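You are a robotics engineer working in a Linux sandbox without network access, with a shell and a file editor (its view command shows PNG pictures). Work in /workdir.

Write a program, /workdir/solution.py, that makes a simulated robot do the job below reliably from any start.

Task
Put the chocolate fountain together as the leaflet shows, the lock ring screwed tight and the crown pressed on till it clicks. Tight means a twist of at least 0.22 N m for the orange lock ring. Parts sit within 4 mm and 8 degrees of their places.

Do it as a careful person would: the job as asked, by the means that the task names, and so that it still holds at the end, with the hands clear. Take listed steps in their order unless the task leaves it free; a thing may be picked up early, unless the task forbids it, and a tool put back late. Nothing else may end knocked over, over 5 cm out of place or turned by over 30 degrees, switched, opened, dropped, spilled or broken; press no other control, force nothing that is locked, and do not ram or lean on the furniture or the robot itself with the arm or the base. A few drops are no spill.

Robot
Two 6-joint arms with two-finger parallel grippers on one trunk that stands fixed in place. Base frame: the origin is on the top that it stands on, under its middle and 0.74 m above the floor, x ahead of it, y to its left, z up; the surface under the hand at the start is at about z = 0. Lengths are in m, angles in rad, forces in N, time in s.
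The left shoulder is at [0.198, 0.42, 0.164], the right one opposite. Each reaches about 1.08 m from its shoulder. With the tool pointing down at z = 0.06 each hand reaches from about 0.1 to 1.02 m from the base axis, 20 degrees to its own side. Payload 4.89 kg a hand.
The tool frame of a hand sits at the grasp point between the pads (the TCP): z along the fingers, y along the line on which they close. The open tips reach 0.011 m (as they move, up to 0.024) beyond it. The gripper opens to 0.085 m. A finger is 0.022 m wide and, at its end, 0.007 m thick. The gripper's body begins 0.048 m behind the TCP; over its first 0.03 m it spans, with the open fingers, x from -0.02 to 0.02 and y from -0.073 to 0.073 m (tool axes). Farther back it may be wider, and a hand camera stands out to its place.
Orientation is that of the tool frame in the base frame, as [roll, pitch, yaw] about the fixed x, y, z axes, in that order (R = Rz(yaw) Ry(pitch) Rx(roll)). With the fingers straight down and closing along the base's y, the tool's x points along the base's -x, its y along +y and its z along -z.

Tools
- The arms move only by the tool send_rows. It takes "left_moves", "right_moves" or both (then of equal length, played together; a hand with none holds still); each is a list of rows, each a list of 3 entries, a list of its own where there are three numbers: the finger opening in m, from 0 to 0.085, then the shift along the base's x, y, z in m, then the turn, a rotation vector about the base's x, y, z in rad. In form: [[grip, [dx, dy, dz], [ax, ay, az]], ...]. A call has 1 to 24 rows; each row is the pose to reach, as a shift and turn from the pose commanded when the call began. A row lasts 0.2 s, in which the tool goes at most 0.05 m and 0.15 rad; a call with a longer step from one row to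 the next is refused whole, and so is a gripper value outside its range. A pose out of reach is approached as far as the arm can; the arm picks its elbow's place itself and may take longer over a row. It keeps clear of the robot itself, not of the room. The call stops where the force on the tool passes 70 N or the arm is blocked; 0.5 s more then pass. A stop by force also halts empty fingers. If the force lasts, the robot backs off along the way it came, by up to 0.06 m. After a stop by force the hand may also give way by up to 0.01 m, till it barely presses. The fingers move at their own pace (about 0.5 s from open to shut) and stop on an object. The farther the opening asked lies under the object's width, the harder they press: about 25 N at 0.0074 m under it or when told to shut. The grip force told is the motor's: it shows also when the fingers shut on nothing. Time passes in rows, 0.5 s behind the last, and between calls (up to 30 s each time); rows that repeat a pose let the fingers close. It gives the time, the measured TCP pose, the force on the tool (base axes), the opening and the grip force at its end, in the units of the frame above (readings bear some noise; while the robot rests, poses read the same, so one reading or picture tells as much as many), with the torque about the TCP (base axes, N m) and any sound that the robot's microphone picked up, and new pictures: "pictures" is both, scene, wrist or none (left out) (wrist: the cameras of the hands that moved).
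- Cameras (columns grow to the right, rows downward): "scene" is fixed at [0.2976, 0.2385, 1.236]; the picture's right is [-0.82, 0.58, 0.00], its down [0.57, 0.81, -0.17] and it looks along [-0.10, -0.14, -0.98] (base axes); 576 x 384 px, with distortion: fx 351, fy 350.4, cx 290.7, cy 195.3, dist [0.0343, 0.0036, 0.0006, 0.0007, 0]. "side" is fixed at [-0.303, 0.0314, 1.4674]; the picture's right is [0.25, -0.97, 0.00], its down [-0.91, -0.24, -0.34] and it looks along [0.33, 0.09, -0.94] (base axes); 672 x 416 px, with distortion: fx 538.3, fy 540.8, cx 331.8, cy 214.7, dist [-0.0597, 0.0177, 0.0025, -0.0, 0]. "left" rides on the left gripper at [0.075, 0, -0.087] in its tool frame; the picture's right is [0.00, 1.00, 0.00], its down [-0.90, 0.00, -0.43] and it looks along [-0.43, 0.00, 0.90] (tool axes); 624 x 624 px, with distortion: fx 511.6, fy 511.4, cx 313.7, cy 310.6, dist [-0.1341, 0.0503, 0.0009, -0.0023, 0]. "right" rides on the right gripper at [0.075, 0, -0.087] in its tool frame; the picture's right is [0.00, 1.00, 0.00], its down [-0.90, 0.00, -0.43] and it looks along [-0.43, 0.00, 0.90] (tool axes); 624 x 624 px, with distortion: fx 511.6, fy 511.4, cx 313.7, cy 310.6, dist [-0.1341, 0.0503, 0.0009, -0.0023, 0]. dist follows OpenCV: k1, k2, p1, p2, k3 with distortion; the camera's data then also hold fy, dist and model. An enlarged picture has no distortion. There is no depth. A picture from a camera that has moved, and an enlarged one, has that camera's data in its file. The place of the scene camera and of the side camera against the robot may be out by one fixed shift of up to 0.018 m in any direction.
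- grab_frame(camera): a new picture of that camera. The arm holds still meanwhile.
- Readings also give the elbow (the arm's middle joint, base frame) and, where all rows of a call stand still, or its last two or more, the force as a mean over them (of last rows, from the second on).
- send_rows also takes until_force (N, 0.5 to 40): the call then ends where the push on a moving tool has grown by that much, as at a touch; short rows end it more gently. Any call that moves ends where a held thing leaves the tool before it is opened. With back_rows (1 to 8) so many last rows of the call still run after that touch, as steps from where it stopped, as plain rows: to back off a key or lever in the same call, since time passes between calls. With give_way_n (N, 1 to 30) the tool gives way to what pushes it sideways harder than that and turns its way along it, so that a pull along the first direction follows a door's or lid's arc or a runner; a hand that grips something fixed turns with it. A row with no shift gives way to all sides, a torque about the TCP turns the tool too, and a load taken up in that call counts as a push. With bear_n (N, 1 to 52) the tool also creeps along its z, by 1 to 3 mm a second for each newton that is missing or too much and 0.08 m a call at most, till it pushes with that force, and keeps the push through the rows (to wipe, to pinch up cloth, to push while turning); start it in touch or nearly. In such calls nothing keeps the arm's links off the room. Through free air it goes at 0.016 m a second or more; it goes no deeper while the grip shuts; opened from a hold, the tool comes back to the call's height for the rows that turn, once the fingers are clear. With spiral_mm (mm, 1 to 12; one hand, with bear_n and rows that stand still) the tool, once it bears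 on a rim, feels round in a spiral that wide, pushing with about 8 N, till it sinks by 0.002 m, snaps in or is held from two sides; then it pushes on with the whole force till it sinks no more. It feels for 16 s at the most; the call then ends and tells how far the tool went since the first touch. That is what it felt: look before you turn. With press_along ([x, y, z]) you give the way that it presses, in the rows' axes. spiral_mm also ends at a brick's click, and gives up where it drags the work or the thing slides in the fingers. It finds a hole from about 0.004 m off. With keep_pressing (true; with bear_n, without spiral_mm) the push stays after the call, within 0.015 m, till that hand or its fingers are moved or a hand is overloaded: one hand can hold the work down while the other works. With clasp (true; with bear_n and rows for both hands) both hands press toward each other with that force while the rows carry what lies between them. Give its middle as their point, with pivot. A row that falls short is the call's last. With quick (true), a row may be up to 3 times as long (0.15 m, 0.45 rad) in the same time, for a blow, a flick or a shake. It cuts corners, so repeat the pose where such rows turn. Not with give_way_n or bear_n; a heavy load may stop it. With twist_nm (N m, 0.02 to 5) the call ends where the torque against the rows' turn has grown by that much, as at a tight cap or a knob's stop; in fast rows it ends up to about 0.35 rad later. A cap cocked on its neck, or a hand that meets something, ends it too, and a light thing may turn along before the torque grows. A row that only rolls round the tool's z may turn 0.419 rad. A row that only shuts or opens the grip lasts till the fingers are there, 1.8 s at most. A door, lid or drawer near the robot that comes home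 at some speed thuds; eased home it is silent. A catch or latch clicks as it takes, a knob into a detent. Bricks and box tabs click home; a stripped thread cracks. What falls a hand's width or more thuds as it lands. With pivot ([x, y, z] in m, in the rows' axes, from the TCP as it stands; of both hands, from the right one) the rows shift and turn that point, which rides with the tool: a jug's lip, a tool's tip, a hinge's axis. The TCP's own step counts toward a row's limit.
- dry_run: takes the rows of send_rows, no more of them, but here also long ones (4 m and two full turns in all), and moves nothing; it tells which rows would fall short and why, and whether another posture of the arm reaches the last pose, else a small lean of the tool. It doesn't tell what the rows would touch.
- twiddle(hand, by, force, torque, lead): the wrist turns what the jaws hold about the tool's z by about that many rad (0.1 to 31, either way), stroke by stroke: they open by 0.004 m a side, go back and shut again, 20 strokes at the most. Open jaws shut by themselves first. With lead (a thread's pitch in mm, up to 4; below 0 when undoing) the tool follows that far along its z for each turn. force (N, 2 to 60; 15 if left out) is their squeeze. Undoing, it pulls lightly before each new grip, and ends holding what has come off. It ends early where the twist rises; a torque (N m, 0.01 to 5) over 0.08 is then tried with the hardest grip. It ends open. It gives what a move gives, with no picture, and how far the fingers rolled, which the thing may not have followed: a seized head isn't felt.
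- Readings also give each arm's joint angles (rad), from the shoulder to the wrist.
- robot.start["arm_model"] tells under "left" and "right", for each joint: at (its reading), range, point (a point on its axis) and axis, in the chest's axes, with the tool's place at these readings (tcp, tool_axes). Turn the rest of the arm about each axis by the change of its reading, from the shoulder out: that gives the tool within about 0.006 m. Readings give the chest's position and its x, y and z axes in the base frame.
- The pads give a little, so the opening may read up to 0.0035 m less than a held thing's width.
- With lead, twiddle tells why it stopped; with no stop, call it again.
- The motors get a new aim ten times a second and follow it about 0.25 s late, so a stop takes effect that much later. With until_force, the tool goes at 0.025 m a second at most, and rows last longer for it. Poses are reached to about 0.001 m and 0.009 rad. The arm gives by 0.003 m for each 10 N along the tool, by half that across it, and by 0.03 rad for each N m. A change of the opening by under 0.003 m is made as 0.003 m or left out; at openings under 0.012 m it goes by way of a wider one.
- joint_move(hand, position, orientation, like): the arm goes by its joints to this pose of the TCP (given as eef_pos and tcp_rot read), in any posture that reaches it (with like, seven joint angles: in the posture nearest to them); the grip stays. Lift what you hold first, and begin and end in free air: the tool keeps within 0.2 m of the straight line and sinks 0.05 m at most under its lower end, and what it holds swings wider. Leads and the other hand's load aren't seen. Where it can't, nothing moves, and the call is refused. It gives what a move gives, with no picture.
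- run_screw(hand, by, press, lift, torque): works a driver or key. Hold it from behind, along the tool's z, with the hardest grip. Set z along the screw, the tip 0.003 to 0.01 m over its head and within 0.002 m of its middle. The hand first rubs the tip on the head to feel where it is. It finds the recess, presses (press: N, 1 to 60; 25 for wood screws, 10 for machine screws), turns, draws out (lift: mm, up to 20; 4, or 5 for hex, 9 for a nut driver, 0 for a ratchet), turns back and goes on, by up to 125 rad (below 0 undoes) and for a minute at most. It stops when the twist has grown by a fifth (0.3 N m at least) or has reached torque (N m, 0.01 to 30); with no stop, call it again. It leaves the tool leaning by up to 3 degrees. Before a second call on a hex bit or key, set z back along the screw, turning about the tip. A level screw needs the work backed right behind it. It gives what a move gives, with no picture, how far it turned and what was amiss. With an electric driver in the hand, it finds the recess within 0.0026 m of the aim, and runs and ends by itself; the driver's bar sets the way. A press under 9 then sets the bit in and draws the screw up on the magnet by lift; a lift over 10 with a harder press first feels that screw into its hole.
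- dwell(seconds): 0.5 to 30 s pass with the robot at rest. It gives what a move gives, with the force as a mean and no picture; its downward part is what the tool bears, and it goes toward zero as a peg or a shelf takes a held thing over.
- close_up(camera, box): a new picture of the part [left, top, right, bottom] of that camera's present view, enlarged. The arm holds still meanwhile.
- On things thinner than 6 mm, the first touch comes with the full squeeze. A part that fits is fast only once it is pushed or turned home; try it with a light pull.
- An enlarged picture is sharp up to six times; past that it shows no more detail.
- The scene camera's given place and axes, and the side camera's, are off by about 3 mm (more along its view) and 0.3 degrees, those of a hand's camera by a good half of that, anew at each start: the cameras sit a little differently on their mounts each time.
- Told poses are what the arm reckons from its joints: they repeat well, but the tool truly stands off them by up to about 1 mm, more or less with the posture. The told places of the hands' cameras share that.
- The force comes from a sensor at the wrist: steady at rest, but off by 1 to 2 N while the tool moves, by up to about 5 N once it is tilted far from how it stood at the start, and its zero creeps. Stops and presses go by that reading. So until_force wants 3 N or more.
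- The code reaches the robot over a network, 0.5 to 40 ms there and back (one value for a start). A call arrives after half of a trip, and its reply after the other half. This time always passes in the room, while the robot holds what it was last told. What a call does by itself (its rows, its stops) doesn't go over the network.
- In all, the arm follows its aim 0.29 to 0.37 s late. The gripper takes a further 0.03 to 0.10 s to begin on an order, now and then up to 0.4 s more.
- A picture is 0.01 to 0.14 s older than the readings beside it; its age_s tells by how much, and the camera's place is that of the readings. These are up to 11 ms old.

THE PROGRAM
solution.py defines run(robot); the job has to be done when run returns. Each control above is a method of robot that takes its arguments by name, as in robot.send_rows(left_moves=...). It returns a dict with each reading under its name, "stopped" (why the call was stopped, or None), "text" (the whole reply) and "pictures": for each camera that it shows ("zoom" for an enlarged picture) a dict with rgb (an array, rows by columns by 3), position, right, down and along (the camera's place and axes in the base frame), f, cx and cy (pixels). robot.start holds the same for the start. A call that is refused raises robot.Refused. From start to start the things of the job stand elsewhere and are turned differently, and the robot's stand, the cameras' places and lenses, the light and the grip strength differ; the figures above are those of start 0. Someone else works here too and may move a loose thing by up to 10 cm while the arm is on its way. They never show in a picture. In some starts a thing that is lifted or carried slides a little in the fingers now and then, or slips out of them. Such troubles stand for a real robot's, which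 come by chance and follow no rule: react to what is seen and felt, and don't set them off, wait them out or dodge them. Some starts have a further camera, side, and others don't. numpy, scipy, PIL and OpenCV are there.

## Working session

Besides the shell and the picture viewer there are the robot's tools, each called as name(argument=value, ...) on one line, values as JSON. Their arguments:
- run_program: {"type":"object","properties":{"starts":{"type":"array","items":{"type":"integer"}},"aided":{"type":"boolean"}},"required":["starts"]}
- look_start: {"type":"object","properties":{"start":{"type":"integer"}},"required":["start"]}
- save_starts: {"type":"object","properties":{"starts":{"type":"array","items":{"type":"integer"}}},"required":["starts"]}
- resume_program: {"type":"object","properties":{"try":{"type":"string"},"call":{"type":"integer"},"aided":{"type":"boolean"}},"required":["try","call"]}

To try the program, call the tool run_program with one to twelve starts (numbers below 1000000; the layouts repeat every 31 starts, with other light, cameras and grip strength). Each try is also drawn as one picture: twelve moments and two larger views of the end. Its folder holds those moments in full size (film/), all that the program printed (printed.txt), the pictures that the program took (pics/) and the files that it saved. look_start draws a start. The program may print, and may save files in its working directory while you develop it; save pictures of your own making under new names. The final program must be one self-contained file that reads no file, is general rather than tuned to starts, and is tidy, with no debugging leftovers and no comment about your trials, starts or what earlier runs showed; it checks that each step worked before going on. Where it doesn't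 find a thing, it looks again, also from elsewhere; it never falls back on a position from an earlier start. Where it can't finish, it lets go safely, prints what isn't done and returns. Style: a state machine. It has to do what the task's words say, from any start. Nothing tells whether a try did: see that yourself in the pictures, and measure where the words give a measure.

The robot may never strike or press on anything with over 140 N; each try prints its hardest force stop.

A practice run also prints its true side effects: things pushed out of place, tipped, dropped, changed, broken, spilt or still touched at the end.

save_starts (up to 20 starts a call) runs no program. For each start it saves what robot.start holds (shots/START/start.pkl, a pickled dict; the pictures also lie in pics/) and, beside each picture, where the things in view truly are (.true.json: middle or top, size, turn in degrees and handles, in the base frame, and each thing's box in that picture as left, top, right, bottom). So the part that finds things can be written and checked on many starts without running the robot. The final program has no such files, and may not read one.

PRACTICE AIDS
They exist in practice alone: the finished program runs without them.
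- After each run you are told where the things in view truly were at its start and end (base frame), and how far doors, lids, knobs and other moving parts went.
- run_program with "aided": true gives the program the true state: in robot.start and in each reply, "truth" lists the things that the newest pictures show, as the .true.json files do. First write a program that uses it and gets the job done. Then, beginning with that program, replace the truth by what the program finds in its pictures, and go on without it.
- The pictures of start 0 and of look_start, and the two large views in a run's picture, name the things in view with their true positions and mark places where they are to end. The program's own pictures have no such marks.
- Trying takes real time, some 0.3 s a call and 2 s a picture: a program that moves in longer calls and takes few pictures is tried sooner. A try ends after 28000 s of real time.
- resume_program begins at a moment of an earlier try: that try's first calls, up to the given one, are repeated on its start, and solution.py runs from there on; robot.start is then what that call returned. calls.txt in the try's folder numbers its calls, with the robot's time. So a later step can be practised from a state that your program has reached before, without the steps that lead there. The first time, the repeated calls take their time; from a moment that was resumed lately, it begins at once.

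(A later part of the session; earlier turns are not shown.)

View /workdir/m.png

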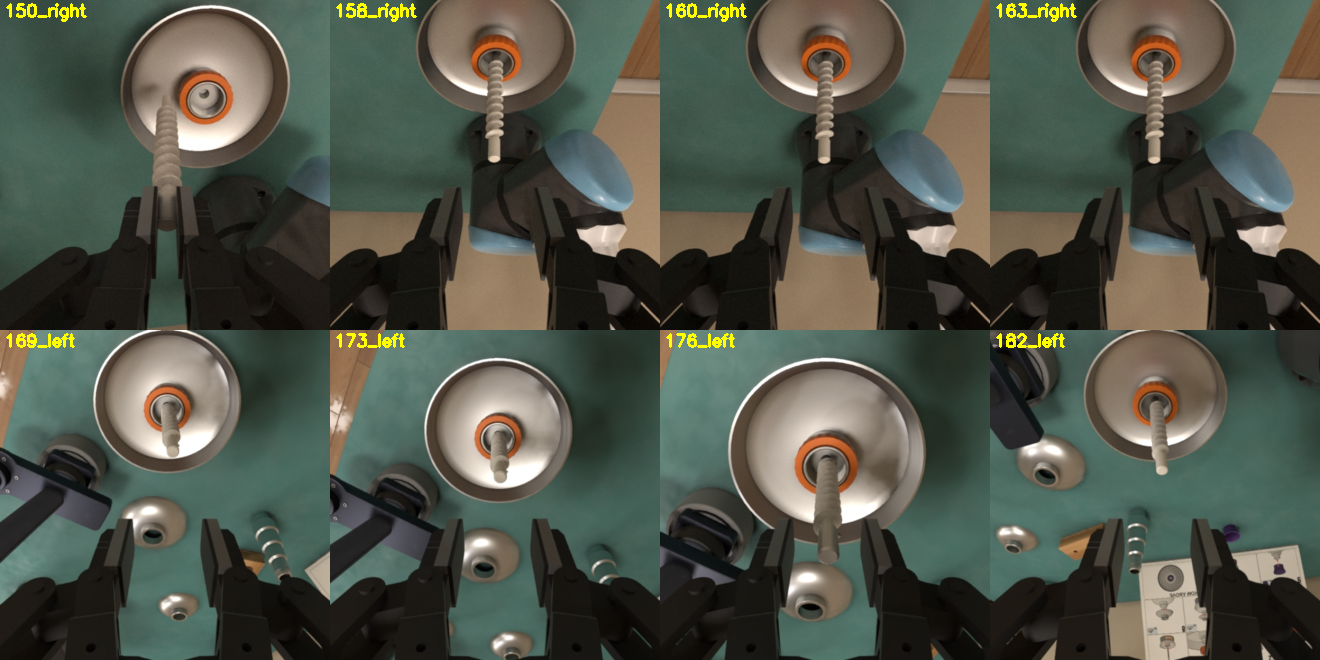

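run_program(starts=[24823,24824,24825,24826,24827,24828,24830,27900,27901,27902,27903,27904])

```text
start 24823: the program ran to its end; ended at 611 s after 220 calls; force stops 0; side effects: none; picture: runs/072_start24823/film.png
truly, at the start (base frame, m): fountain base middle [0.285, 0.125, 0.046], turned -90.0 degrees; fountain basin middle [0.265, 0.342, 0.016], turned -97.0 degrees; white auger middle [0.432, -0.071, 0.082], turned -83.0 degrees; fountain column middle [0.532, 0.065, 0.071], turned -81.0 degrees; large tier middle [0.268, -0.049, 0.018], turned -86.0 degrees; medium tier middle [0.459, -0.206, 0.017], turned 54.0 degrees; small tier middle [0.255, -0.254, 0.015], turned 140.0 degrees; orange lock ring middle [0.15, 0.55, 0.007], turned 79.0 degrees; purple crown middle [0.462, 0.237, 0.012], turned 112.0 degrees; leaflet middle [0.672, 0.126, 0.133], turned -91.0 degrees; milk pan middle [0.68, -0.41, 0.049], turned -90.0 degrees; drying block middle [0.428, -0.035, 0.015], turned -83.0 degrees
truly, at the end (base frame, m): fountain base middle [0.284, 0.125, 0.046], turned -91.0 degrees; fountain basin middle [0.285, 0.125, 0.071], turned -144.0 degrees; white auger middle [0.284, 0.125, 0.134], turned -68.0 degrees; fountain column middle [0.285, 0.126, 0.143], turned -81.0 degrees; large tier middle [0.285, 0.126, 0.121], turned -71.0 degrees; medium tier middle [0.285, 0.126, 0.155], turned 68.0 degrees; small tier middle [0.285, 0.126, 0.184], turned -111.0 degrees; orange lock ring middle [0.284, 0.125, 0.084], turned -45.0 degrees; purple crown middle [0.285, 0.126, 0.216], turned 105.0 degrees
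basin: fitted, +0.2 mm from its seat, leaning by 0.1 degrees
lock ring: screwed tight with 0.36 N m, +0.0 mm from its seat, leaning by 0.2 degrees
auger: fitted, -0.5 mm from its seat, leaning by 0.2 degrees
column: fitted, -0.2 mm from its seat, leaning by 0.1 degrees
large tier: fitted, +0.5 mm from its seat, leaning by 0.8 degrees
medium tier: fitted, +0.4 mm from its seat, leaning by 0.6 degrees
small tier: it is not where it was
small tier: the right arm was stopped: stopped in row 13 (right hand): the held thing left the tool; the commanded pose is now the measured one
small tier: fitted, +0.3 mm from its seat, leaning by 0.5 degrees
crown: clicked home, -0.2 mm from its seat, leaning by 0.2 degrees
The fountain is put together.

start 24824: the program ran to its end; ended at 584 s after 209 calls; force stops 0; side effects: none; picture: runs/072_start24824/film.png
truly, at the start (base frame, m): fountain base middle [0.343, 0.022, 0.046], turned -92.0 degrees; fountain basin middle [0.376, 0.241, 0.016], turned 149.0 degrees; white auger middle [0.502, -0.209, 0.082], turned -73.0 degrees; fountain column middle [0.468, 0.07, 0.071], turned 84.0 degrees; large tier middle [0.339, -0.16, 0.018], turned -108.0 degrees; medium tier middle [0.334, -0.374, 0.017], turned -17.0 degrees; small tier middle [0.047, -0.253, 0.015], turned 50.0 degrees; orange lock ring middle [0.318, 0.406, 0.007], turned 95.0 degrees; purple crown middle [0.245, 0.405, 0.012], turned 59.0 degrees; drying block middle [0.492, -0.174, 0.015], turned -73.0 degrees; leaflet middle [0.652, -0.028, 0.133], turned -90.0 degrees; milk pan middle [0.68, -0.51, 0.049], turned -90.0 degrees
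truly, at the end (base frame, m): fountain base middle [0.343, 0.021, 0.046], turned -95.0 degrees; fountain basin middle [0.343, 0.021, 0.071], turned 128.0 degrees; white auger middle [0.343, 0.021, 0.134], turned -43.0 degrees; fountain column middle [0.343, 0.021, 0.143], turned 84.0 degrees; large tier middle [0.344, 0.021, 0.121], turned -94.0 degrees; medium tier middle [0.343, 0.021, 0.154], turned 42.0 degrees; small tier middle [0.343, 0.021, 0.184], turned 36.0 degrees; orange lock ring middle [0.343, 0.021, 0.084], turned 69.0 degrees; purple crown middle [0.343, 0.021, 0.216], turned -15.0 degrees
basin: the right arm was stopped: stopped in row 7 (right hand): the held thing left the tool; the commanded pose is now the measured one
basin: fitted, -0.2 mm from its seat, leaning by 0.3 degrees
lock ring: screwed tight with 0.42 N m, +0.0 mm from its seat, leaning by 0.6 degrees
auger: fitted, +1.9 mm from its seat, leaning by 0.4 degrees
column: fitted, +0.1 mm from its seat, leaning by 0.2 degrees
large tier: fitted, +0.2 mm from its seat, leaning by 0.3 degrees
medium tier: fitted, +0.3 mm from its seat, leaning by 0.7 degrees
small tier: fitted, +0.5 mm from its seat, leaning by 0.4 degrees
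crown: clicked home, +0.1 mm from its seat, leaning by 0.3 degrees
The fountain is put together.

start 24825: the program ran to its end; ended at 416 s after 95 calls; force stops 0; side effects: none; picture: runs/072_start24825/film.png
truly, at the start (base frame, m): fountain base middle [0.31, 0.128, 0.046], turned 80.0 degrees; fountain basin middle [0.288, 0.344, 0.016], turned -166.0 degrees; white auger middle [0.507, -0.035, 0.082], turned -63.0 degrees; fountain column middle [0.474, -0.114, 0.071], turned 3.0 degrees; large tier middle [0.234, -0.104, 0.018], turned 5.0 degrees; medium tier middle [0.372, -0.325, 0.017], turned 67.0 degrees; small tier middle [0.105, -0.256, 0.015], turned -155.0 degrees; orange lock ring middle [0.133, 0.231, 0.007], turned 7.0 degrees; purple crown middle [0.514, 0.442, 0.012], turned 59.0 degrees; leaflet middle [0.708, 0.058, 0.133], turned -90.0 degrees; drying block middle [0.49, -0.003, 0.015], turned -63.0 degrees; milk pan middle [0.68, -0.41, 0.049], turned -90.0 degrees
truly, at the end (base frame, m): fountain base middle [0.31, 0.128, 0.046], turned 80.0 degrees; fountain basin middle [0.311, 0.128, 0.071], turned 153.0 degrees; white auger middle [0.507, -0.035, 0.082], turned -63.0 degrees; fountain column middle [0.474, -0.114, 0.071], turned 3.0 degrees; large tier middle [0.234, -0.104, 0.018], turned 5.0 degrees; medium tier middle [0.372, -0.325, 0.017], turned 67.0 degrees; small tier middle [0.105, -0.256, 0.015], turned -155.0 degrees; orange lock ring middle [0.1, 0.312, 0.007], turned 5.0 degrees; purple crown middle [0.514, 0.442, 0.012], turned 59.0 degrees
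basin: fitted, +0.0 mm from its seat, leaning by 0.1 degrees
lock ring: it is not where it was
lock ring: no arm can bring it to the fountain from where it was seen
lock ring: no arm can bring it to the fountain from where it was seen
lock ring: no arm can bring it to the fountain from where it was seen
lock ring: no arm can bring it to the fountain from where it was seen
lock ring: no arm can bring it to the fountain from where it was seen
lock ring: no arm can bring it to the fountain from where it was seen
lock ring: no arm can bring it to the fountain from where it was seen
lock ring: no arm can bring it to the fountain from where it was seen
lock ring: no arm can bring it to the fountain from where it was seen
lock ring: no arm can bring it to the fountain from where it was seen
lock ring: no arm can bring it to the fountain from where it was seen
lock ring: no arm can bring it to the fountain from where it was seen
Not done: lock ring, auger, column, large tier, medium tier, small tier, crown

start 24826: the program ran to its end; ended at 679 s after 247 calls; force stops 0; side effects: none; picture: runs/072_start24826/film.png
truly, at the start (base frame, m): fountain base middle [0.232, 0.149, 0.046], turned -97.0 degrees; fountain basin middle [0.313, 0.461, 0.016], turned 92.0 degrees; white auger middle [0.351, -0.087, 0.082], turned -94.0 degrees; fountain column middle [0.391, 0.257, 0.071], turned -60.0 degrees; large tier middle [0.173, -0.024, 0.018], turned 179.0 degrees; medium tier middle [0.389, -0.234, 0.017], turned -32.0 degrees; small tier middle [0.219, -0.228, 0.015], turned 175.0 degrees; orange lock ring middle [0.11, 0.294, 0.007], turned -132.0 degrees; purple crown middle [0.481, 0.02, 0.012], turned 166.0 degrees; leaflet middle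 [0.652, 0.153, 0.133], turned -86.0 degrees; milk pan middle [0.63, -0.36, 0.049], turned -90.0 degrees; drying block middle [0.353, -0.051, 0.015], turned -94.0 degrees
truly, at the end (base frame, m): fountain base middle [0.231, 0.15, 0.046], turned -101.0 degrees; fountain basin middle [0.231, 0.15, 0.071], turned 15.0 degrees; white auger middle [0.231, 0.15, 0.134], turned -79.0 degrees; fountain column middle [0.231, 0.15, 0.143], turned -90.0 degrees; large tier middle [0.231, 0.15, 0.121], turned -166.0 degrees; medium tier middle [0.231, 0.15, 0.154], turned -16.0 degrees; small tier middle [0.231, 0.15, 0.184], turned -169.0 degrees; orange lock ring middle [0.231, 0.15, 0.084], turned -143.0 degrees; purple crown middle [0.231, 0.15, 0.216], turned -179.0 degrees
basin: the left arm was stopped: stopped in row 5 (left hand): the held thing left the tool; the commanded pose is now the measured one
basin: it is not where it was
basin: fitted, -0.1 mm from its seat, leaning by 0.0 degrees
lock ring: screwed tight with 0.39 N m, +0.2 mm from its seat, leaning by 0.7 degrees
auger: fitted, -0.9 mm from its seat, leaning by 5.9 degrees
column: fitted, +0.7 mm from its seat, leaning by 0.5 degrees
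large tier: fitted, +0.6 mm from its seat, leaning by 0.5 degrees
medium tier: fitted, +0.8 mm from its seat, leaning by 0.4 degrees
small tier: the right arm was stopped: stopped in row 7 (right hand): the held thing left the tool; the commanded pose is now the measured one
small tier: the right arm was stopped: stopped in row 5 (right hand): the held thing left the tool; the commanded pose is now the measured one
small tier: fitted, +0.6 mm from its seat, leaning by 0.7 degrees
crown: clicked home, -0.2 mm from its seat, leaning by 0.3 degrees
The fountain is put together.

start 24827: the program ran to its end; ended at 554 s after 200 calls; force stops 0; side effects: none; picture: runs/072_start24827/film.png
truly, at the start (base frame, m): fountain base middle [0.26, 0.131, 0.046], turned -102.0 degrees; fountain basin middle [0.226, 0.336, 0.016], turned 88.0 degrees; white auger middle [0.472, -0.009, 0.082], turned -84.0 degrees; fountain column middle [0.361, 0.324, 0.071], turned -41.0 degrees; large tier middle [0.26, -0.081, 0.018], turned 177.0 degrees; medium tier middle [0.367, -0.255, 0.017], turned 173.0 degrees; small tier middle [0.125, -0.245, 0.015], turned 110.0 degrees; orange lock ring middle [0.13, 0.537, 0.007], turned 26.0 degrees; purple crown middle [0.421, 0.486, 0.012], turned -5.0 degrees; leaflet middle [0.629, 0.008, 0.133], turned -89.0 degrees; drying block middle [0.469, 0.027, 0.015], turned -84.0 degrees; milk pan middle [0.68, -0.41, 0.049], turned -90.0 degrees
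truly, at the end (base frame, m): fountain base middle [0.259, 0.131, 0.046], turned -102.0 degrees; fountain basin middle [0.259, 0.131, 0.071], turned 43.0 degrees; white auger middle [0.259, 0.131, 0.134], turned -83.0 degrees; fountain column middle [0.26, 0.131, 0.143], turned -86.0 degrees; large tier middle [0.259, 0.131, 0.121], turned -169.0 degrees; medium tier middle [0.26, 0.131, 0.154], turned -172.0 degrees; small tier middle [0.26, 0.131, 0.184], turned 81.0 degrees; orange lock ring middle [0.259, 0.131, 0.084], turned -116.0 degrees; purple crown middle [0.26, 0.131, 0.216], turned -66.0 degrees
basin: fitted, +0.9 mm from its seat, leaning by 0.1 degrees
lock ring: screwed tight with 0.37 N m, +0.0 mm from its seat, leaning by 0.7 degrees
auger: fitted, -0.3 mm from its seat, leaning by 6.0 degrees
column: fitted, +0.6 mm from its seat, leaning by 0.2 degrees
large tier: fitted, +1.0 mm from its seat, leaning by 0.9 degrees
medium tier: fitted, +0.9 mm from its seat, leaning by 0.5 degrees
small tier: fitted, +0.7 mm from its seat, leaning by 0.3 degrees
crown: clicked home, +0.4 mm from its seat, leaning by 0.2 degrees
The fountain is put together.

start 24828: the program ran to its end; ended at 614 s after 246 calls; force stops 0; side effects: none; picture: runs/072_start24828/film.png
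truly, at the start (base frame, m): fountain base middle [0.372, 0.188, 0.046], turned 110.0 degrees; fountain basin middle [0.248, 0.51, 0.016], turned 94.0 degrees; white auger middle [0.431, -0.108, 0.082], turned -88.0 degrees; fountain column middle [0.525, -0.005, 0.071], turned 39.0 degrees; large tier middle [0.246, -0.025, 0.018], turned -119.0 degrees; medium tier middle [0.445, -0.244, 0.017], turned 131.0 degrees; small tier middle [0.224, -0.183, 0.015], turned -176.0 degrees; orange lock ring middle [0.202, 0.246, 0.007], turned -165.0 degrees; purple crown middle [0.515, 0.299, 0.012], turned -46.0 degrees; drying block middle [0.429, -0.072, 0.015], turned -88.0 degrees; leaflet middle [0.691, 0.21, 0.133], turned -84.0 degrees; milk pan middle [0.68, -0.41, 0.049], turned -90.0 degrees
truly, at the end (base frame, m): fountain base middle [0.372, 0.188, 0.046], turned 107.0 degrees; fountain basin middle [0.372, 0.188, 0.071], turned 16.0 degrees; white auger middle [0.372, 0.188, 0.134], turned -58.0 degrees; fountain column middle [0.372, 0.188, 0.143], turned 54.0 degrees; large tier middle [0.371, 0.188, 0.121], turned -89.0 degrees; medium tier middle [0.372, 0.188, 0.154], turned 161.0 degrees; small tier middle [0.371, 0.188, 0.184], turned -178.0 degrees; orange lock ring middle [0.372, 0.188, 0.084], turned -176.0 degrees; purple crown middle [0.372, 0.188, 0.216], turned -61.0 degrees
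basin: fitted, -0.0 mm from its seat, leaning by 0.0 degrees
lock ring: it holds a twist of only 0.00 N m
lock ring: screwed tight with 0.38 N m, -0.7 mm from its seat, leaning by 0.8 degrees
auger: fitted, -0.3 mm from its seat, leaning by 3.6 degrees
column: fitted, +1.1 mm from its seat, leaning by 0.3 degrees
large tier: fitted, +0.7 mm from its seat, leaning by 1.0 degrees
medium tier: fitted, +0.7 mm from its seat, leaning by 0.4 degrees
small tier: it is not where it was
small tier: fitted, +0.9 mm from its seat, leaning by 0.2 degrees
crown: clicked home, +0.0 mm from its seat, leaning by 0.3 degrees
The fountain is put together.

start 24830: the program ran to its end; ended at 540 s after 192 calls; force stops 0; side effects: none; picture: runs/072_start24830/film.png
truly, at the start (base frame, m): fountain base middle [0.343, 0.207, 0.046], turned -93.0 degrees; fountain basin middle [0.306, 0.449, 0.016], turned -120.0 degrees; white auger middle [0.45, -0.041, 0.082], turned -114.0 degrees; fountain column middle [0.512, 0.232, 0.071], turned 4.0 degrees; large tier middle [0.246, 0.033, 0.018], turned 165.0 degrees; medium tier middle [0.472, -0.199, 0.017], turned 88.0 degrees; small tier middle [0.288, -0.173, 0.015], turned -148.0 degrees; orange lock ring middle [0.46, 0.691, 0.007], turned 40.0 degrees; purple crown middle [0.491, 0.4, 0.012], turned -129.0 degrees; drying block middle [0.465, -0.008, 0.015], turned -114.0 degrees; leaflet middle [0.678, 0.247, 0.133], turned -81.0 degrees; milk pan middle [0.68, -0.31, 0.049], turned -90.0 degrees
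truly, at the end (base frame, m): fountain base middle [0.342, 0.209, 0.046], turned -97.0 degrees; fountain basin middle [0.341, 0.209, 0.071], turned -168.0 degrees; white auger middle [0.342, 0.209, 0.134], turned -76.0 degrees; fountain column middle [0.342, 0.209, 0.143], turned -14.0 degrees; large tier middle [0.342, 0.209, 0.121], turned -166.0 degrees; medium tier middle [0.342, 0.208, 0.154], turned 114.0 degrees; small tier middle [0.342, 0.209, 0.184], turned -104.0 degrees; orange lock ring middle [0.342, 0.209, 0.084], turned -33.0 degrees; purple crown middle [0.342, 0.209, 0.216], turned -160.0 degrees
basin: the fingers met something on their way down
basin: it is not where it was
basin: fitted, -0.4 mm from its seat, leaning by 0.0 degrees
lock ring: screwed tight with 0.39 N m, -0.4 mm from its seat, leaning by 0.9 degrees
auger: fitted, +1.3 mm from its seat, leaning by 4.4 degrees
column: fitted, -0.0 mm from its seat, leaning by 0.2 degrees
large tier: fitted, +0.3 mm from its seat, leaning by 0.3 degrees
medium tier: fitted, +0.9 mm from its seat, leaning by 0.5 degrees
small tier: fitted, +0.4 mm from its seat, leaning by 0.6 degrees
crown: clicked home, -0.1 mm from its seat, leaning by 0.2 degrees
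The fountain is put together.

start 27900: the program ran to its end; ended at 641 s after 232 calls; force stops 0; side effects: none; picture: runs/072_start27900/film.png
truly, at the start (base frame, m): fountain base middle [0.235, 0.164, 0.046], turned -180.0 degrees; fountain basin middle [0.268, 0.378, 0.016], turned 175.0 degrees; white auger middle [0.413, 0.008, 0.082], turned -92.0 degrees; fountain column middle [0.028, -0.128, 0.071], turned -30.0 degrees; large tier middle [0.229, -0.026, 0.018], turned -128.0 degrees; medium tier middle [0.409, -0.196, 0.017], turned 70.0 degrees; small tier middle [0.137, -0.248, 0.015], turned 88.0 degrees; orange lock ring middle [0.087, 0.572, 0.007], turned 134.0 degrees; purple crown middle [0.339, 0.544, 0.012], turned -138.0 degrees; leaflet middle [0.636, 0.15, 0.133], turned -86.0 degrees; drying block middle [0.415, 0.044, 0.015], turned -92.0 degrees; milk pan middle [0.63, -0.41, 0.049], turned -90.0 degrees
truly, at the end (base frame, m): fountain base middle [0.235, 0.164, 0.046], turned -180.0 degrees; fountain basin middle [0.235, 0.164, 0.071], turned 128.0 degrees; white auger middle [0.235, 0.164, 0.134], turned -92.0 degrees; fountain column middle [0.234, 0.165, 0.143], turned -45.0 degrees; large tier middle [0.234, 0.165, 0.121], turned -113.0 degrees; medium tier middle [0.234, 0.165, 0.155], turned 97.0 degrees; small tier middle [0.234, 0.165, 0.184], turned 24.0 degrees; orange lock ring middle [0.235, 0.164, 0.084], turned -8.0 degrees; purple crown middle [0.234, 0.165, 0.216], turned 148.0 degrees; milk pan middle [0.63, -0.41, 0.049], turned -90.0 degrees
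basin: the left arm was stopped: stopped in row 7 (left hand): the held thing left the tool; the commanded pose is now the measured one
basin: fitted, +0.7 mm from its seat, leaning by 0.1 degrees
lock ring: screwed tight with 0.40 N m, -0.5 mm from its seat, leaning by 0.6 degrees
auger: fitted, -0.1 mm from its seat, leaning by 2.7 degrees
column: fitted, -0.6 mm from its seat, leaning by 0.1 degrees
large tier: fitted, +0.7 mm from its seat, leaning by 1.3 degrees
medium tier: the left arm was stopped: stopped in row 7 (left hand): the held thing left the tool; the commanded pose is now the measured one
medium tier: fitted, +1.2 mm from its seat, leaning by 1.3 degrees
small tier: fitted, +0.5 mm from its seat, leaning by 0.4 degrees
crown: clicked home, +0.2 mm from its seat, leaning by 0.1 degrees
The fountain is put together.

start 27901: the program ran to its end; ended at 578 s after 212 calls; force stops 0; side effects: none; picture: runs/072_start27901/film.png
truly, at the start (base frame, m): fountain base middle [0.238, 0.095, 0.046], turned 60.0 degrees; fountain basin middle [0.344, 0.343, 0.016], turned 153.0 degrees; white auger middle [0.479, -0.062, 0.082], turned -86.0 degrees; fountain column middle [0.259, -0.238, 0.071], turned 139.0 degrees; large tier middle [0.213, -0.122, 0.018], turned -91.0 degrees; medium tier middle [0.365, -0.347, 0.017], turned 174.0 degrees; small tier middle [0.062, -0.275, 0.015], turned -16.0 degrees; orange lock ring middle [0.198, 0.55, 0.007], turned 44.0 degrees; purple crown middle [0.078, 0.235, 0.012], turned 20.0 degrees; leaflet middle [0.643, 0.143, 0.133], turned -95.0 degrees; milk pan middle [0.63, -0.46, 0.049], turned -90.0 degrees; drying block middle [0.476, -0.026, 0.015], turned -86.0 degrees
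truly, at the end (base frame, m): fountain base middle [0.237, 0.096, 0.046], turned 60.0 degrees; fountain basin middle [0.237, 0.096, 0.071], turned 109.0 degrees; white auger middle [0.237, 0.095, 0.134], turned -86.0 degrees; fountain column middle [0.237, 0.095, 0.143], turned -176.0 degrees; large tier middle [0.237, 0.095, 0.121], turned -106.0 degrees; medium tier middle [0.237, 0.095, 0.154], turned -112.0 degrees; small tier middle [0.237, 0.095, 0.184], turned 39.0 degrees; orange lock ring middle [0.237, 0.096, 0.084], turned -84.0 degrees; purple crown middle [0.237, 0.095, 0.216], turned 19.0 degrees
basin: fitted, +0.1 mm from its seat, leaning by 0.2 degrees
lock ring: screwed tight with 0.37 N m, -0.7 mm from its seat, leaning by 0.8 degrees
auger: fitted, +1.8 mm from its seat, leaning by 1.4 degrees
column: fitted, +0.7 mm from its seat, leaning by 0.3 degrees
large tier: fitted, +0.6 mm from its seat, leaning by 0.7 degrees
medium tier: fitted, +0.6 mm from its seat, leaning by 0.2 degrees
small tier: it is not where it was
small tier: fitted, +0.1 mm from its seat, leaning by 0.5 degrees
crown: clicked home, +0.2 mm from its seat, leaning by 0.2 degrees
The fountain is put together.

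start 27902: the program ran to its end; ended at 583 s after 206 calls; force stops 0; side effects: none; picture: runs/072_start27902/film.png
truly, at the start (base frame, m): fountain base middle [0.283, 0.055, 0.046], turned -95.0 degrees; fountain basin middle [0.053, 0.217, 0.016], turned 127.0 degrees; white auger middle [0.388, -0.153, 0.082], turned -98.0 degrees; fountain column middle [0.399, 0.235, 0.071], turned 121.0 degrees; large tier middle [0.233, -0.141, 0.018], turned -94.0 degrees; medium tier middle [0.458, -0.318, 0.017], turned -31.0 degrees; small tier middle [0.253, -0.344, 0.015], turned 18.0 degrees; orange lock ring middle [0.327, 0.351, 0.007], turned -168.0 degrees; purple crown middle [0.389, 0.549, 0.012], turned 147.0 degrees; leaflet middle [0.588, 0.14, 0.133], turned -79.0 degrees; milk pan middle [0.63, -0.46, 0.049], turned -90.0 degrees; drying block middle [0.393, -0.118, 0.015], turned -98.0 degrees
truly, at the end (base frame, m): fountain base middle [0.282, 0.055, 0.046], turned -96.0 degrees; fountain basin middle [0.282, 0.055, 0.071], turned 141.0 degrees; white auger middle [0.282, 0.055, 0.134], turned -84.0 degrees; fountain column middle [0.282, 0.056, 0.143], turned 93.0 degrees; large tier middle [0.282, 0.056, 0.121], turned -80.0 degrees; medium tier middle [0.282, 0.056, 0.154], turned -16.0 degrees; small tier middle [0.282, 0.056, 0.184], turned 78.0 degrees; orange lock ring middle [0.282, 0.055, 0.084], turned 121.0 degrees; purple crown middle [0.282, 0.056, 0.216], turned 58.0 degrees
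basin: fitted, +0.5 mm from its seat, leaning by 0.1 degrees
lock ring: it stuck 4 mm above its seat
lock ring: screwed tight with 0.36 N m, -0.4 mm from its seat, leaning by 0.7 degrees
auger: fitted, -0.2 mm from its seat, leaning by 5.5 degrees
column: fitted, +0.5 mm from its seat, leaning by 0.3 degrees
large tier: fitted, +1.1 mm from its seat, leaning by 1.2 degrees
medium tier: fitted, +1.5 mm from its seat, leaning by 0.5 degrees
small tier: fitted, +1.0 mm from its seat, leaning by 0.6 degrees
crown: clicked home, +0.0 mm from its seat, leaning by 0.1 degrees
The fountain is put together.

start 27903: the program ran to its end; ended at 545 s after 200 calls; force stops 0; side effects: none; picture: runs/072_start27903/film.png
truly, at the start (base frame, m): fountain base middle [0.314, -0.042, 0.046], turned -52.0 degrees; fountain basin middle [0.111, 0.209, 0.016], turned 57.0 degrees; white auger middle [0.439, -0.349, 0.082], turned -95.0 degrees; fountain column middle [0.11, -0.187, 0.071], turned 61.0 degrees; large tier middle [0.303, -0.285, 0.018], turned -170.0 degrees; medium tier middle [0.409, -0.497, 0.017], turned 110.0 degrees; small tier middle [0.224, -0.477, 0.015], turned -60.0 degrees; orange lock ring middle [0.415, 0.243, 0.007], turned -85.0 degrees; purple crown middle [0.465, -0.069, 0.012], turned 6.0 degrees; leaflet middle [0.665, -0.021, 0.133], turned -82.0 degrees; drying block middle [0.443, -0.314, 0.015], turned -95.0 degrees; milk pan middle [0.68, -0.61, 0.049], turned -90.0 degrees
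truly, at the end (base frame, m): fountain base middle [0.314, -0.042, 0.046], turned -54.0 degrees; fountain basin middle [0.314, -0.042, 0.071], turned 55.0 degrees; white auger middle [0.314, -0.042, 0.134], turned -81.0 degrees; fountain column middle [0.314, -0.042, 0.143], turned 91.0 degrees; large tier middle [0.314, -0.042, 0.121], turned -140.0 degrees; medium tier middle [0.314, -0.042, 0.154], turned -175.0 degrees; small tier middle [0.314, -0.042, 0.184], turned 30.0 degrees; orange lock ring middle [0.314, -0.042, 0.084], turned -139.0 degrees; purple crown middle [0.314, -0.042, 0.216], turned 21.0 degrees
basin: fitted, +0.4 mm from its seat, leaning by 0.1 degrees
lock ring: screwed tight with 0.35 N m, +0.2 mm from its seat, leaning by 0.3 degrees
auger: fitted, -0.8 mm from its seat, leaning by 0.2 degrees
column: fitted, +0.5 mm from its seat, leaning by 0.3 degrees
large tier: fitted, +0.9 mm from its seat, leaning by 0.2 degrees
medium tier: fitted, +0.6 mm from its seat, leaning by 0.5 degrees
small tier: fitted, +1.2 mm from its seat, leaning by 0.5 degrees
crown: clicked home, +0.8 mm from its seat, leaning by 0.2 degrees
The fountain is put together.

start 27904: the program ran to its end; ended at 563 s after 211 calls; force stops 0; side effects: none; picture: runs/072_start27904/film.png
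truly, at the start (base frame, m): fountain base middle [0.284, 0.05, 0.046], turned -56.0 degrees; fountain basin middle [0.288, 0.27, 0.016], turned -174.0 degrees; white auger middle [0.414, -0.244, 0.082], turned -83.0 degrees; fountain column middle [0.463, -0.337, 0.071], turned 141.0 degrees; large tier middle [0.273, -0.225, 0.018], turned 101.0 degrees; medium tier middle [0.362, -0.46, 0.017], turned 128.0 degrees; small tier middle [0.06, -0.205, 0.015], turned 125.0 degrees; orange lock ring middle [0.074, 0.2, 0.007], turned 36.0 degrees; purple crown middle [0.489, 0.231, 0.012], turned 29.0 degrees; leaflet middle [0.587, -0.066, 0.133], turned -83.0 degrees; milk pan middle [0.63, -0.56, 0.049], turned -90.0 degrees; drying block middle [0.41, -0.209, 0.015], turned -83.0 degrees
truly, at the end (base frame, m): fountain base middle [0.284, 0.051, 0.046], turned -56.0 degrees; fountain basin middle [0.284, 0.051, 0.071], turned 141.0 degrees; white auger middle [0.283, 0.05, 0.134], turned -68.0 degrees; fountain column middle [0.284, 0.051, 0.143], turned 156.0 degrees; large tier middle [0.284, 0.051, 0.121], turned 101.0 degrees; medium tier middle [0.284, 0.051, 0.154], turned -158.0 degrees; small tier middle [0.283, 0.051, 0.184], turned 125.0 degrees; orange lock ring middle [0.284, 0.051, 0.084], turned 27.0 degrees; purple crown middle [0.284, 0.051, 0.216], turned -1.0 degrees; milk pan middle [0.63, -0.56, 0.049], turned -90.0 degrees
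basin: fitted, +0.1 mm from its seat, leaning by 0.2 degrees
lock ring: screwed tight with 0.39 N m, +0.3 mm from its seat, leaning by 0.6 degrees
auger: fitted, -1.4 mm from its seat, leaning by 0.6 degrees
column: fitted, +0.2 mm from its seat, leaning by 0.2 degrees
large tier: fitted, +0.3 mm from its seat, leaning by 0.3 degrees
medium tier: it is not where it was
medium tier: fitted, -0.1 mm from its seat, leaning by 0.4 degrees
small tier: fitted, +0.4 mm from its seat, leaning by 0.3 degrees
crown: clicked home, +0.4 mm from its seat, leaning by 0.3 degrees
The fountain is put together.
```

```bash
cd /workdir && cmp solution.py snap/cand_071.py && echo same && ls -d runs/072* 2>/dev/null | head -20; ls; wc -l solution.py
```

```text
same
runs/072_start24823
runs/072_start24824
runs/072_start24825
runs/072_start24826
runs/072_start24827
runs/072_start24828
runs/072_start24830
runs/072_start27900
runs/072_start27901
runs/072_start27902
runs/072_start27903
runs/072_start27904
__pycache__
allT.pkl
build.sh
cl.sh
data
det.pkl
dev.py
dev_drop.py
dev_fault.py
dev_flag.py
dev_flip.py
dev_log.py
dev_noise.py
dev_probe.py
dev_probe2.py
dev_r64.py
dev_survey.py
dev_swing.py
dev_swing2.py
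dev_views.py
ed.py
edges.py
ex1.py
ex2.py
ex3.py
ex4.py
ex5.py
ex6.py
fake.py
kin0.py
l2.sh
lay0.png
lay1.png
layouts.py
lg.sh
m.png
m2.png
meas.py
mont.py
pics
plan_m.txt
pr.sh
runs
shots
show.py
show_truth.py
snap
solution.py
src
start0
stats.py
t_24803.py
t_3113.py
t_askew.py
t_aug.py
t_aug2.py
t_aug3.py
t_auglean.py
t_bar.py
t_bundle.py
t_c.py
t_cal.py
t_d.py
t_det.py
t_detplot.py
t_e.py
t_f.py
t_fake.py
t_false.py
t_false2.py
t_fit.py
t_flip.py
t_flip2.py
t_g.py
t_hold.py
t_house.py
t_leaf.py
t_lean.py
t_loc.py
t_m2.py
t_mast.py
t_plan.py
t_press.py
t_prof.py
t_reach.py
t_rim.py
t_ringroom.py
t_ringroom2.py
t_self.py
t_surv.py
t_touch.py
t_touch2.py
xlib.py
2420 solution.py
```

```bash
cd /workdir && cat src/60_grips.py
```

```text
# ---------------------------------------------------------------------------------------------- choosing grips

HOVER = 0.085               # a part is measured from this far above its grip
GAPS = (0.012, 0.006)       # the open fingers leave this much room on each side of a part; less where it is tight
ELBOW_ROOM = 0.17           # a part nearer to another than this may be in the hand's way
YAWS = np.arange(24) * np.pi / 12


@dataclass
class Grip:
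    """A way to hold a part: the tool's pose in the part's own axes, free to be turned about the part's axis."""
    part: Part
    tool: Pose
    width: float
    cost: float = 0.0
    gap: float = GAPS[0]
    rest: Pose = ORIGIN         # how the part is put down

    @staticmethod
    def standing(part, tilt):
        """The pads' lower corner goes as low as it may. The part's axis crosses the tips' edge near that corner."""
        axes, side, tip = tool_axes(0.0, tilt), np.copysign(1.0, tilt), fingertip(part.grip_width)
        inset = min(PAD_HALF_WIDTH, 2.5 * MM / max(abs(np.sin(tilt)), 0.01))
        corner, crossing = (axes @ [side * (PAD_HALF_WIDTH - along), 0, tip] for along in (0, inset))
        grip = Grip(part, Pose(np.array([-crossing[0], 0, part.grip_low - corner[2]]), axes), part.grip_width)
        grip.cost = 2 * (tilt - (0.1 if part.solid.slender else -0.15)) ** 2 + 80 * grip.hold.shortfall()
        return grip

    @staticmethod
    def lying(part, tilt, middle):
        """The pads go down to just above the table, and touch the part round the height middle of its axis."""
        width = 2 * part.solid.widest(middle - PAD_HALF_WIDTH, middle + PAD_HALF_WIDTH)
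        axes, side = tool_axes(0.0, tilt), np.copysign(1.0, tilt)
        pad = (square(1, 0.05)[:, [0, 2, 1]] * [PAD_HALF_WIDTH, 0, 0.018] + (fingertip(width) - 0.018) * UP) @ axes.T
        depth = part.solid.lying(np.eye(3)[0]).outward(middle * UP)[2] - 2.5 * MM
        across = side * (depth - (side * pad[:, 0]).max())
        touching = pad[np.abs(pad[:, 0] + across) < MM]
        tool = Pose(np.array([across, 0, middle - touching[:, 2].mean()]), axes)
        return Grip(part, tool, width, cost=(abs(tilt) - 0.9) ** 2)

    @staticmethod
    def overturned(tilt):
        """The pads take an upside-down crown by its collar, to lay it on its side."""
        collar = Grip.standing(replace(CROWN, grip_width=0.0316, grip_low=0.0135), tilt)
        return Grip(CROWN, CROWN.solid.upside_down.relate(collar.tool), collar.width, (tilt + 0.9) ** 2).laying()

    @staticmethod
    def pinching(tier, side, lean):
        """The pads pinch the skirt of an upside-down tier. It is let go on its edge, leaning so as to fall upright."""
        skirt = np.insert(tier.solid.profiles[0][:9], 1, 0.0, axis=1)
        rim, width = skirt[0], 4 * MM
        tips = np.array([np.interp(0.018, length(skirt - rim), values) for values in skirt.T])
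        x, z, tilt = np.array([0.0, side, 0.0]), unit(tips - rim), turn([0.0, -lean, 0.0])
        tool = Pose(tips - fingertip(width) * z, np.column_stack([x, np.cross(z, x), z]))
        return Grip(tier, tool, width, cost=lean, rest=Pose(tilt @ rim * UP, tilt))

    def laying(self):
        """The same grip, for putting the part down on its side."""
        rests = [self.part.solid.lying(side * np.eye(3)[0]) for side in (-1, 1)]
        return replace(self, rest=min(rests, key=lambda rest: rest.carry(self.tool).axis[2]))

    @property
    def hold(self):
        return Hold(self.part, self.tool.inverse, self.rest)

    @property
    def opening(self):
        return min(self.width + 2 * self.gap, FULL_OPENING)

    @property
    def tolerance(self):
        """How far the opening of the shut fingers may be from the width."""
        return 0.0025 if self.hold.by_rim else min(0.004, 0.15 * self.width)

    def short_of(self, tool, gap):
        """A pose on the open fingers' way to the tool's pose: from above, or along the wall that they will pinch."""
        return tool.shifted(gap * (-tool.axis if self.hold.by_rim else UP))

    def tool_poses(self, place):
        """The tool poses of this grip on the part at a place. On a lying one the fingers close level, from above."""
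        if self.hold.by_rim or not place.lies:
            return [Pose(place.p, turn(yaw * place.axis) @ place.R).carry(self.tool) for yaw in YAWS]
        across = unit(np.cross(UP, place.axis))
        poses = [Pose(place.p, np.column_stack([np.cross(y, place.axis), y, place.axis])).carry(self.tool)
                 for y in (across, -across)]
        return [pose for pose in poses if pose.axis[2] < 0]


def grips_for(part, place):
    """The grips that lead on from a place: an overturned part is set on its side, all else is held upright."""
    if place.stands:
        return [Grip.standing(part, tilt) for tilt in np.radians([-42, -37, -28, -18, -9, 0, 9, 20, 30, 38])]
    if part in TIERS and place.lean > 2.0:
        return [Grip.pinching(part, side, lean) for side in (-1, 1) for lean in np.radians([54, 59, 64])]
    if not place.lies:
        return [Grip.overturned(tilt) for tilt in np.radians([-60, -55, 42, 47])]
    if not part.solid.slender:
        return [Grip.standing(part, tilt) for tilt in np.radians([-52, -45, 38, 45])]
    return [Grip.lying(part, tilt, middle) for tilt in np.radians([-80, -70, -60, -52, 38, 45, 52, 60])
            for middle in ([0.073] if part is COLUMN else [0.145, 0.105])]


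def grips_to_shift(part):
    """The grips with which a lying part is laid down elsewhere."""
    middles = part.solid.height * np.array([0.25, 0.5, 0.7] if part.solid.slender else [0.7])
    return [Grip.lying(part, tilt, middle).laying()
            for tilt in np.radians([-110, -90, -70, 70, 90, 110]) for middle in middles]


def straight_up(height):
    return np.outer([0, 0.5, 1], height * UP)


def shedding(tool, share=1.0):
    """The tool turned downward and drawn back, so that a tier that leans on its lower finger slides off."""
    ahead = share * unit(flat(tool.axis))
    return Pose(tool.p - 0.06 * ahead, turn(0.8 * np.cross(UP, ahead)) @ tool.R)


@dataclass
class Plan:
    """Which arm takes a part with which grip, and where it takes it."""
    arm: Arm
    grip: Grip
    tool: Pose                  # the tool's pose when it takes the part
    put: Pose                   # and when it puts it down
    spot: np.ndarray = None     # a place on the table, if the part can't go to the fountain in one move


class Chooser:
    """Finds the plan that brings a part to the fountain with the most room to spare."""

    def __init__(self, shop, part):
        self.shop, self.part = shop, part

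    @staticmethod
    def cramp(planner, poses, shifts):
        """For each tool pose a cost for the lack of room at these shifts from it; infinite if it won't do."""
        spare = np.min([planner.clearance_of([pose.shifted(shift) for pose in poses]) for shift in shifts], axis=0)
        return np.where(spare > 0, np.clip(1 - spare / 0.025, 0, 1) ** 2, np.inf)

    def clutter(self, opening, poses, place):
        """A cost for bringing the hand low over things that are none of the fountain's parts."""
        hand = hand_spheres(opening)
        centres = np.array([pose.outward(hand[:, :3]) for pose in poses])
        strange = ~self.shop.table.at(self.shop.table.bare, centres)
        for part, pose in {**self.shop.places, self.part: place}.items():
            foot, top = flat(pose.p), flat(pose.outward(part.solid.height * UP))
            strange &= segment_distance(centres * [1, 1, 0], foot[None], top[None])[..., 0] > part.solid.radius + 0.015
        return (strange * np.clip(0.11 - centres[..., 2] + hand[:, 3], 0, None)).sum(axis=1) * 8

    def lift(self, place):
        """The shifts that lift the part: out of a hole, off the fountain, or from under the basin or the mast."""
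        part, fountain = self.part, self.shop.places[BASE].p
        height = max(HOVER, part.mouth + 0.02 - place.p[2]) if self.shop.on_fountain(place) else HOVER
        first = 0.035 * (place.axis if place.stands else UP)
        if place.p[2] < 0.04 and not (place.stands and part.solid.slender):
            spine = place.outward(np.linspace(0, part.solid.height, 12)[:, None] * UP)
            outward = min((flat(point - fountain) for point in spine), key=length)
            first = first + unit(outward) * max(BASIN.solid.radius + part.solid.radius + 0.012 - length(outward), 0.0)
        away = flat(place.p) - [min(place.p[0], 0.05), 0, 0]
        aside = flat(first) + unit(away) * max(part.solid.radius + 0.055 - length(away), 0.0)
        return [first, 0.04 * UP + aside, height * UP + aside]

    def take_costs(self, arm, grip, place):
        """Tool poses that take the part from a place, and their costs."""
        poses = grip.tool_poses(place)
        handled = [self.part, BASE] if self.shop.on_fountain(place) else [self.part]
        empty, loaded = (self.shop.planner(arm, handled, hold, opening, other_parked=True)
                         for hold, opening in ((None, grip.opening), (grip.hold, grip.width)))
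        cramp = np.maximum(self.cramp(empty, poses, straight_up(HOVER)),
                           self.cramp(loaded, poses, self.lift(place)[1:]))
        if grip.hold.by_rim:
            cramp += self.cramp(empty, [grip.short_of(pose, 0.06) for pose in poses], straight_up(HOVER))
        return poses, cramp + self.clutter(grip.opening, poses, place)

    def put_costs(self, arm, hold, spot=None):
        """Tool poses that put the part on the fountain, or on a spot of the table, and their costs."""
        part = self.part
        foot = spot if spot is not None else self.shop.places[BASE].p + (part.seat + hold.shortfall()) * UP
        poses = [hold.tool_for(foot, yaw) for yaw in YAWS]
        rise = max(part.mouth + 0.02 - foot[2], HOVER) if spot is None else HOVER
        shop, handled = (self.shop.foreseen(part, done=True), [BASE]) if spot is None else (self.shop, [part])
        planner = shop.planner(arm, handled, hold, part.grip_width + 2 * GAPS[0], other_parked=True)
        costs = self.cramp(planner, poses, straight_up(rise))
        for share in (0.15, 0.5, 1.0) if hold.by_rim else ():       # then the hand lies low along the table
            shed = [shedding(pose, share) for pose in poses]
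            costs = np.maximum(costs, self.cramp(planner, shed, [0 * UP, share * rise * UP]))
            costs[self.clutter(2 * GAPS[0], shed, Pose(spot)) > 0.02] = np.inf
        return poses, costs

    def takings(self, place, grips=None):
        """(arm, grip, tool poses, costs) for each grip with which an arm can take the part from a place."""
        takings = []
        for arm in self.shop.arms:
            for wide in grips or grips_for(self.part, place):
                for grip in (wide, replace(wide, gap=GAPS[1], cost=wide.cost + 0.5)):
                    poses, costs = self.take_costs(arm, grip, place)
                    if np.isfinite(costs).any():
                        takings.append((arm, grip, poses, costs))
                        break
        return takings

    def options(self, takings, spot, from_here):
        """Plans for all ways on to the fountain or to a spot, the best first."""
        options = []
        for arm, grip, takes, take_costs in takings:
            puts, put_costs = self.put_costs(arm, grip.hold, spot)
            before, after = (np.nan_to_num(arm.kinematics.solve_poses(poses)) for poses in (takes, puts))
            costs = take_costs[:, None] + put_costs + 0.06 * np.abs(before[:, None] - after).sum(axis=2)
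            costs += 0.03 * np.abs(before - arm.joints).sum(axis=1)[:, None] + grip.cost + 0.2 * (not arm.calibrated)
            barred = self.shop.planner(arm, [self.part]).barred
            costs[barred(before[:, None], after) | from_here & barred(arm.joints, after)] = np.inf
            if spot is None:
                traps = self.shop.foreseen(self.part, done=True).planner(arm).barred(after, self.shop.berths[arm])
                costs[:, traps] = np.inf
            options += [(row.min(), Plan(arm, grip, take, puts[row.argmin()], spot))
                        for take, row in zip(takes, costs) if row.min() < np.inf]
        return [plan for _, plan in sorted(options, key=lambda option: option[0])]

    def plans(self, takings, spot=None, from_here=True):
        """Good plans for which the arm has a way from the part to the goal, and from where it is to the part."""
        options = self.options(takings, spot, from_here)
        for plan in options[:4] + options[4::max(len(options) // 8, 1)]:
            arm, grip = plan.arm, plan.grip
            rise = HOVER if spot is not None else self.part.mouth + 0.02 - plan.put.carry(grip.hold.pose).p[2]
            lift = self.lift(plan.tool.carry(grip.hold.pose))[-1]
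            over_part, lifted, over_goal = arm.kinematics.solve_poses(
                [plan.tool.raised(HOVER), plan.tool.shifted(lift), plan.put.raised(rise)])
            there = self.shop.planner(arm, opening=grip.opening, other_parked=True)
            onward = self.shop.planner(arm, [self.part], grip.hold, grip.width, other_parked=True)
            if onward.route(lifted, over_goal) is not None and (
                    not from_here or there.route(arm.joints, over_part) is not None):
                yield plan

    def free_spots(self, radius):
        """Bare places on the table with more than this radius of room, the most central first."""
        table = self.shop.table
        spots = table.points[::5, ::5][table.work_area[::5, ::5] > 0.5]
        spots = spots[table.at(table.bare, spots[:, None] + (radius + 0.015) * square(1, 0.4)).all(axis=1)]
        posts = self.shop.posts([self.part])
        room = (length(spots[:, None, :2] - posts[:, :2]) - posts[:, 2]).min(axis=1) - radius
        order = np.argsort(length(spots - [0.35, 0.05, 0]) - 2 * np.minimum(room, 0.08))
        return spots[order][room[order] > 0.025]

    def ready(self, place):
        """Can the part go to the fountain from a place as it rests there? All but the auger have to stand."""
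        return place.stands or self.part is AUGER

    def direct(self):
        """A plan that takes the part straight to the fountain, or None."""
        place = self.shop.places[self.part]
        for _ in self.shop.berthings() if self.ready(place) else ():
            for plan in self.plans(self.takings(place)):
                return plan
        return None

    def goes_on_from(self, place):
        """Can the part be brought to the fountain from a place, or at least be stood up if it lies there?"""
        return any(self.plans(self.takings(place), None if self.ready(place) else flat(place.p), from_here=False))

    def will_be_at_hand(self):
        """Will the part go straight to the fountain from where it is, once its turn has come?"""
        place, later = self.shop.places[self.part], Chooser(self.shop.foreseen(self.part), self.part)
        return self.ready(place) and any(later.goes_on_from(place) for _ in self.shop.berthings())

    def to_spot(self, grips, spots):
        """A plan that takes the part with one of the grips to a spot from where it can go on at its turn, or None."""
        later = Chooser(self.shop.foreseen(self.part), self.part)
        for _ in self.shop.berthings():
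            takings = self.takings(self.shop.places[self.part], grips)
            for spot in spots[:20] if takings else ():
                for plan in islice(self.plans(takings, spot), 1):
                    hold = plan.grip.hold
                    if later.goes_on_from(Pose(spot) if hold.by_rim else plan.put.carry(hold.pose)):
                        return plan
        return None

    def by_way_of_spot(self):
        """A plan that stands the part on a better spot, or else shifts it there as it lies; or None."""
        part, place = self.part, self.shop.places[self.part]
        grips = grips_for(part, place)
        sprawl = part.solid.radius + 0.03 * grips[0].hold.by_rim        # a tier slides as it topples
        plan = None if part is AUGER else self.to_spot(grips, self.free_spots(sprawl))
        if plan is None and place.lies and part not in DISHES:
            plan = self.to_spot(grips_to_shift(part), self.free_spots(max(part.solid.radius, part.solid.height / 2)))
        return plan

    def making_room(self):
        """A plan that takes one of the part's neighbours farther away, the nearest if it can; or None."""
        places = self.shop.places
        middle = flat(self.part.solid.middle(places[self.part]))
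        gaps = {part: length(flat(pose.p) - middle) - part.solid.radius for part, pose in places.items()}
        for part in sorted(gaps, key=gaps.get):
            if part not in (BASE, AUGER, self.part) and gaps[part] < ELBOW_ROOM:
                chooser = Chooser(self.shop, part)
                spots = chooser.free_spots(part.solid.radius)
                far = length(spots - middle) - part.solid.radius > ELBOW_ROOM + 0.02
                plan = chooser.to_spot(grips_for(part, places[part]), spots[far])
                if plan:
                    return plan
        return None


def next_plan(shop):
    """The plan for the part whose turn it is. Before the fountain grows, parts that it would cut off are moved."""
    for part in LEAFLET_ORDER[2:] if shop.fitted == [BASE] else ():
        chooser = Chooser(shop, part)
        if part in shop.places and not chooser.will_be_at_hand():
            plan = chooser.by_way_of_spot()
            if plan:
                return plan
    chooser = Chooser(shop, LEAFLET_ORDER[len(shop.fitted)])
    plan = chooser.direct() or chooser.by_way_of_spot() or chooser.making_room()
    if plan is None:
        del shop.places[chooser.part]
        shop.bumps.clear()
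        for arm in shop.arms:
            arm.shunned.clear()
        raise Setback("no arm can bring it to the fountain from where it was seen")
    return plan
```

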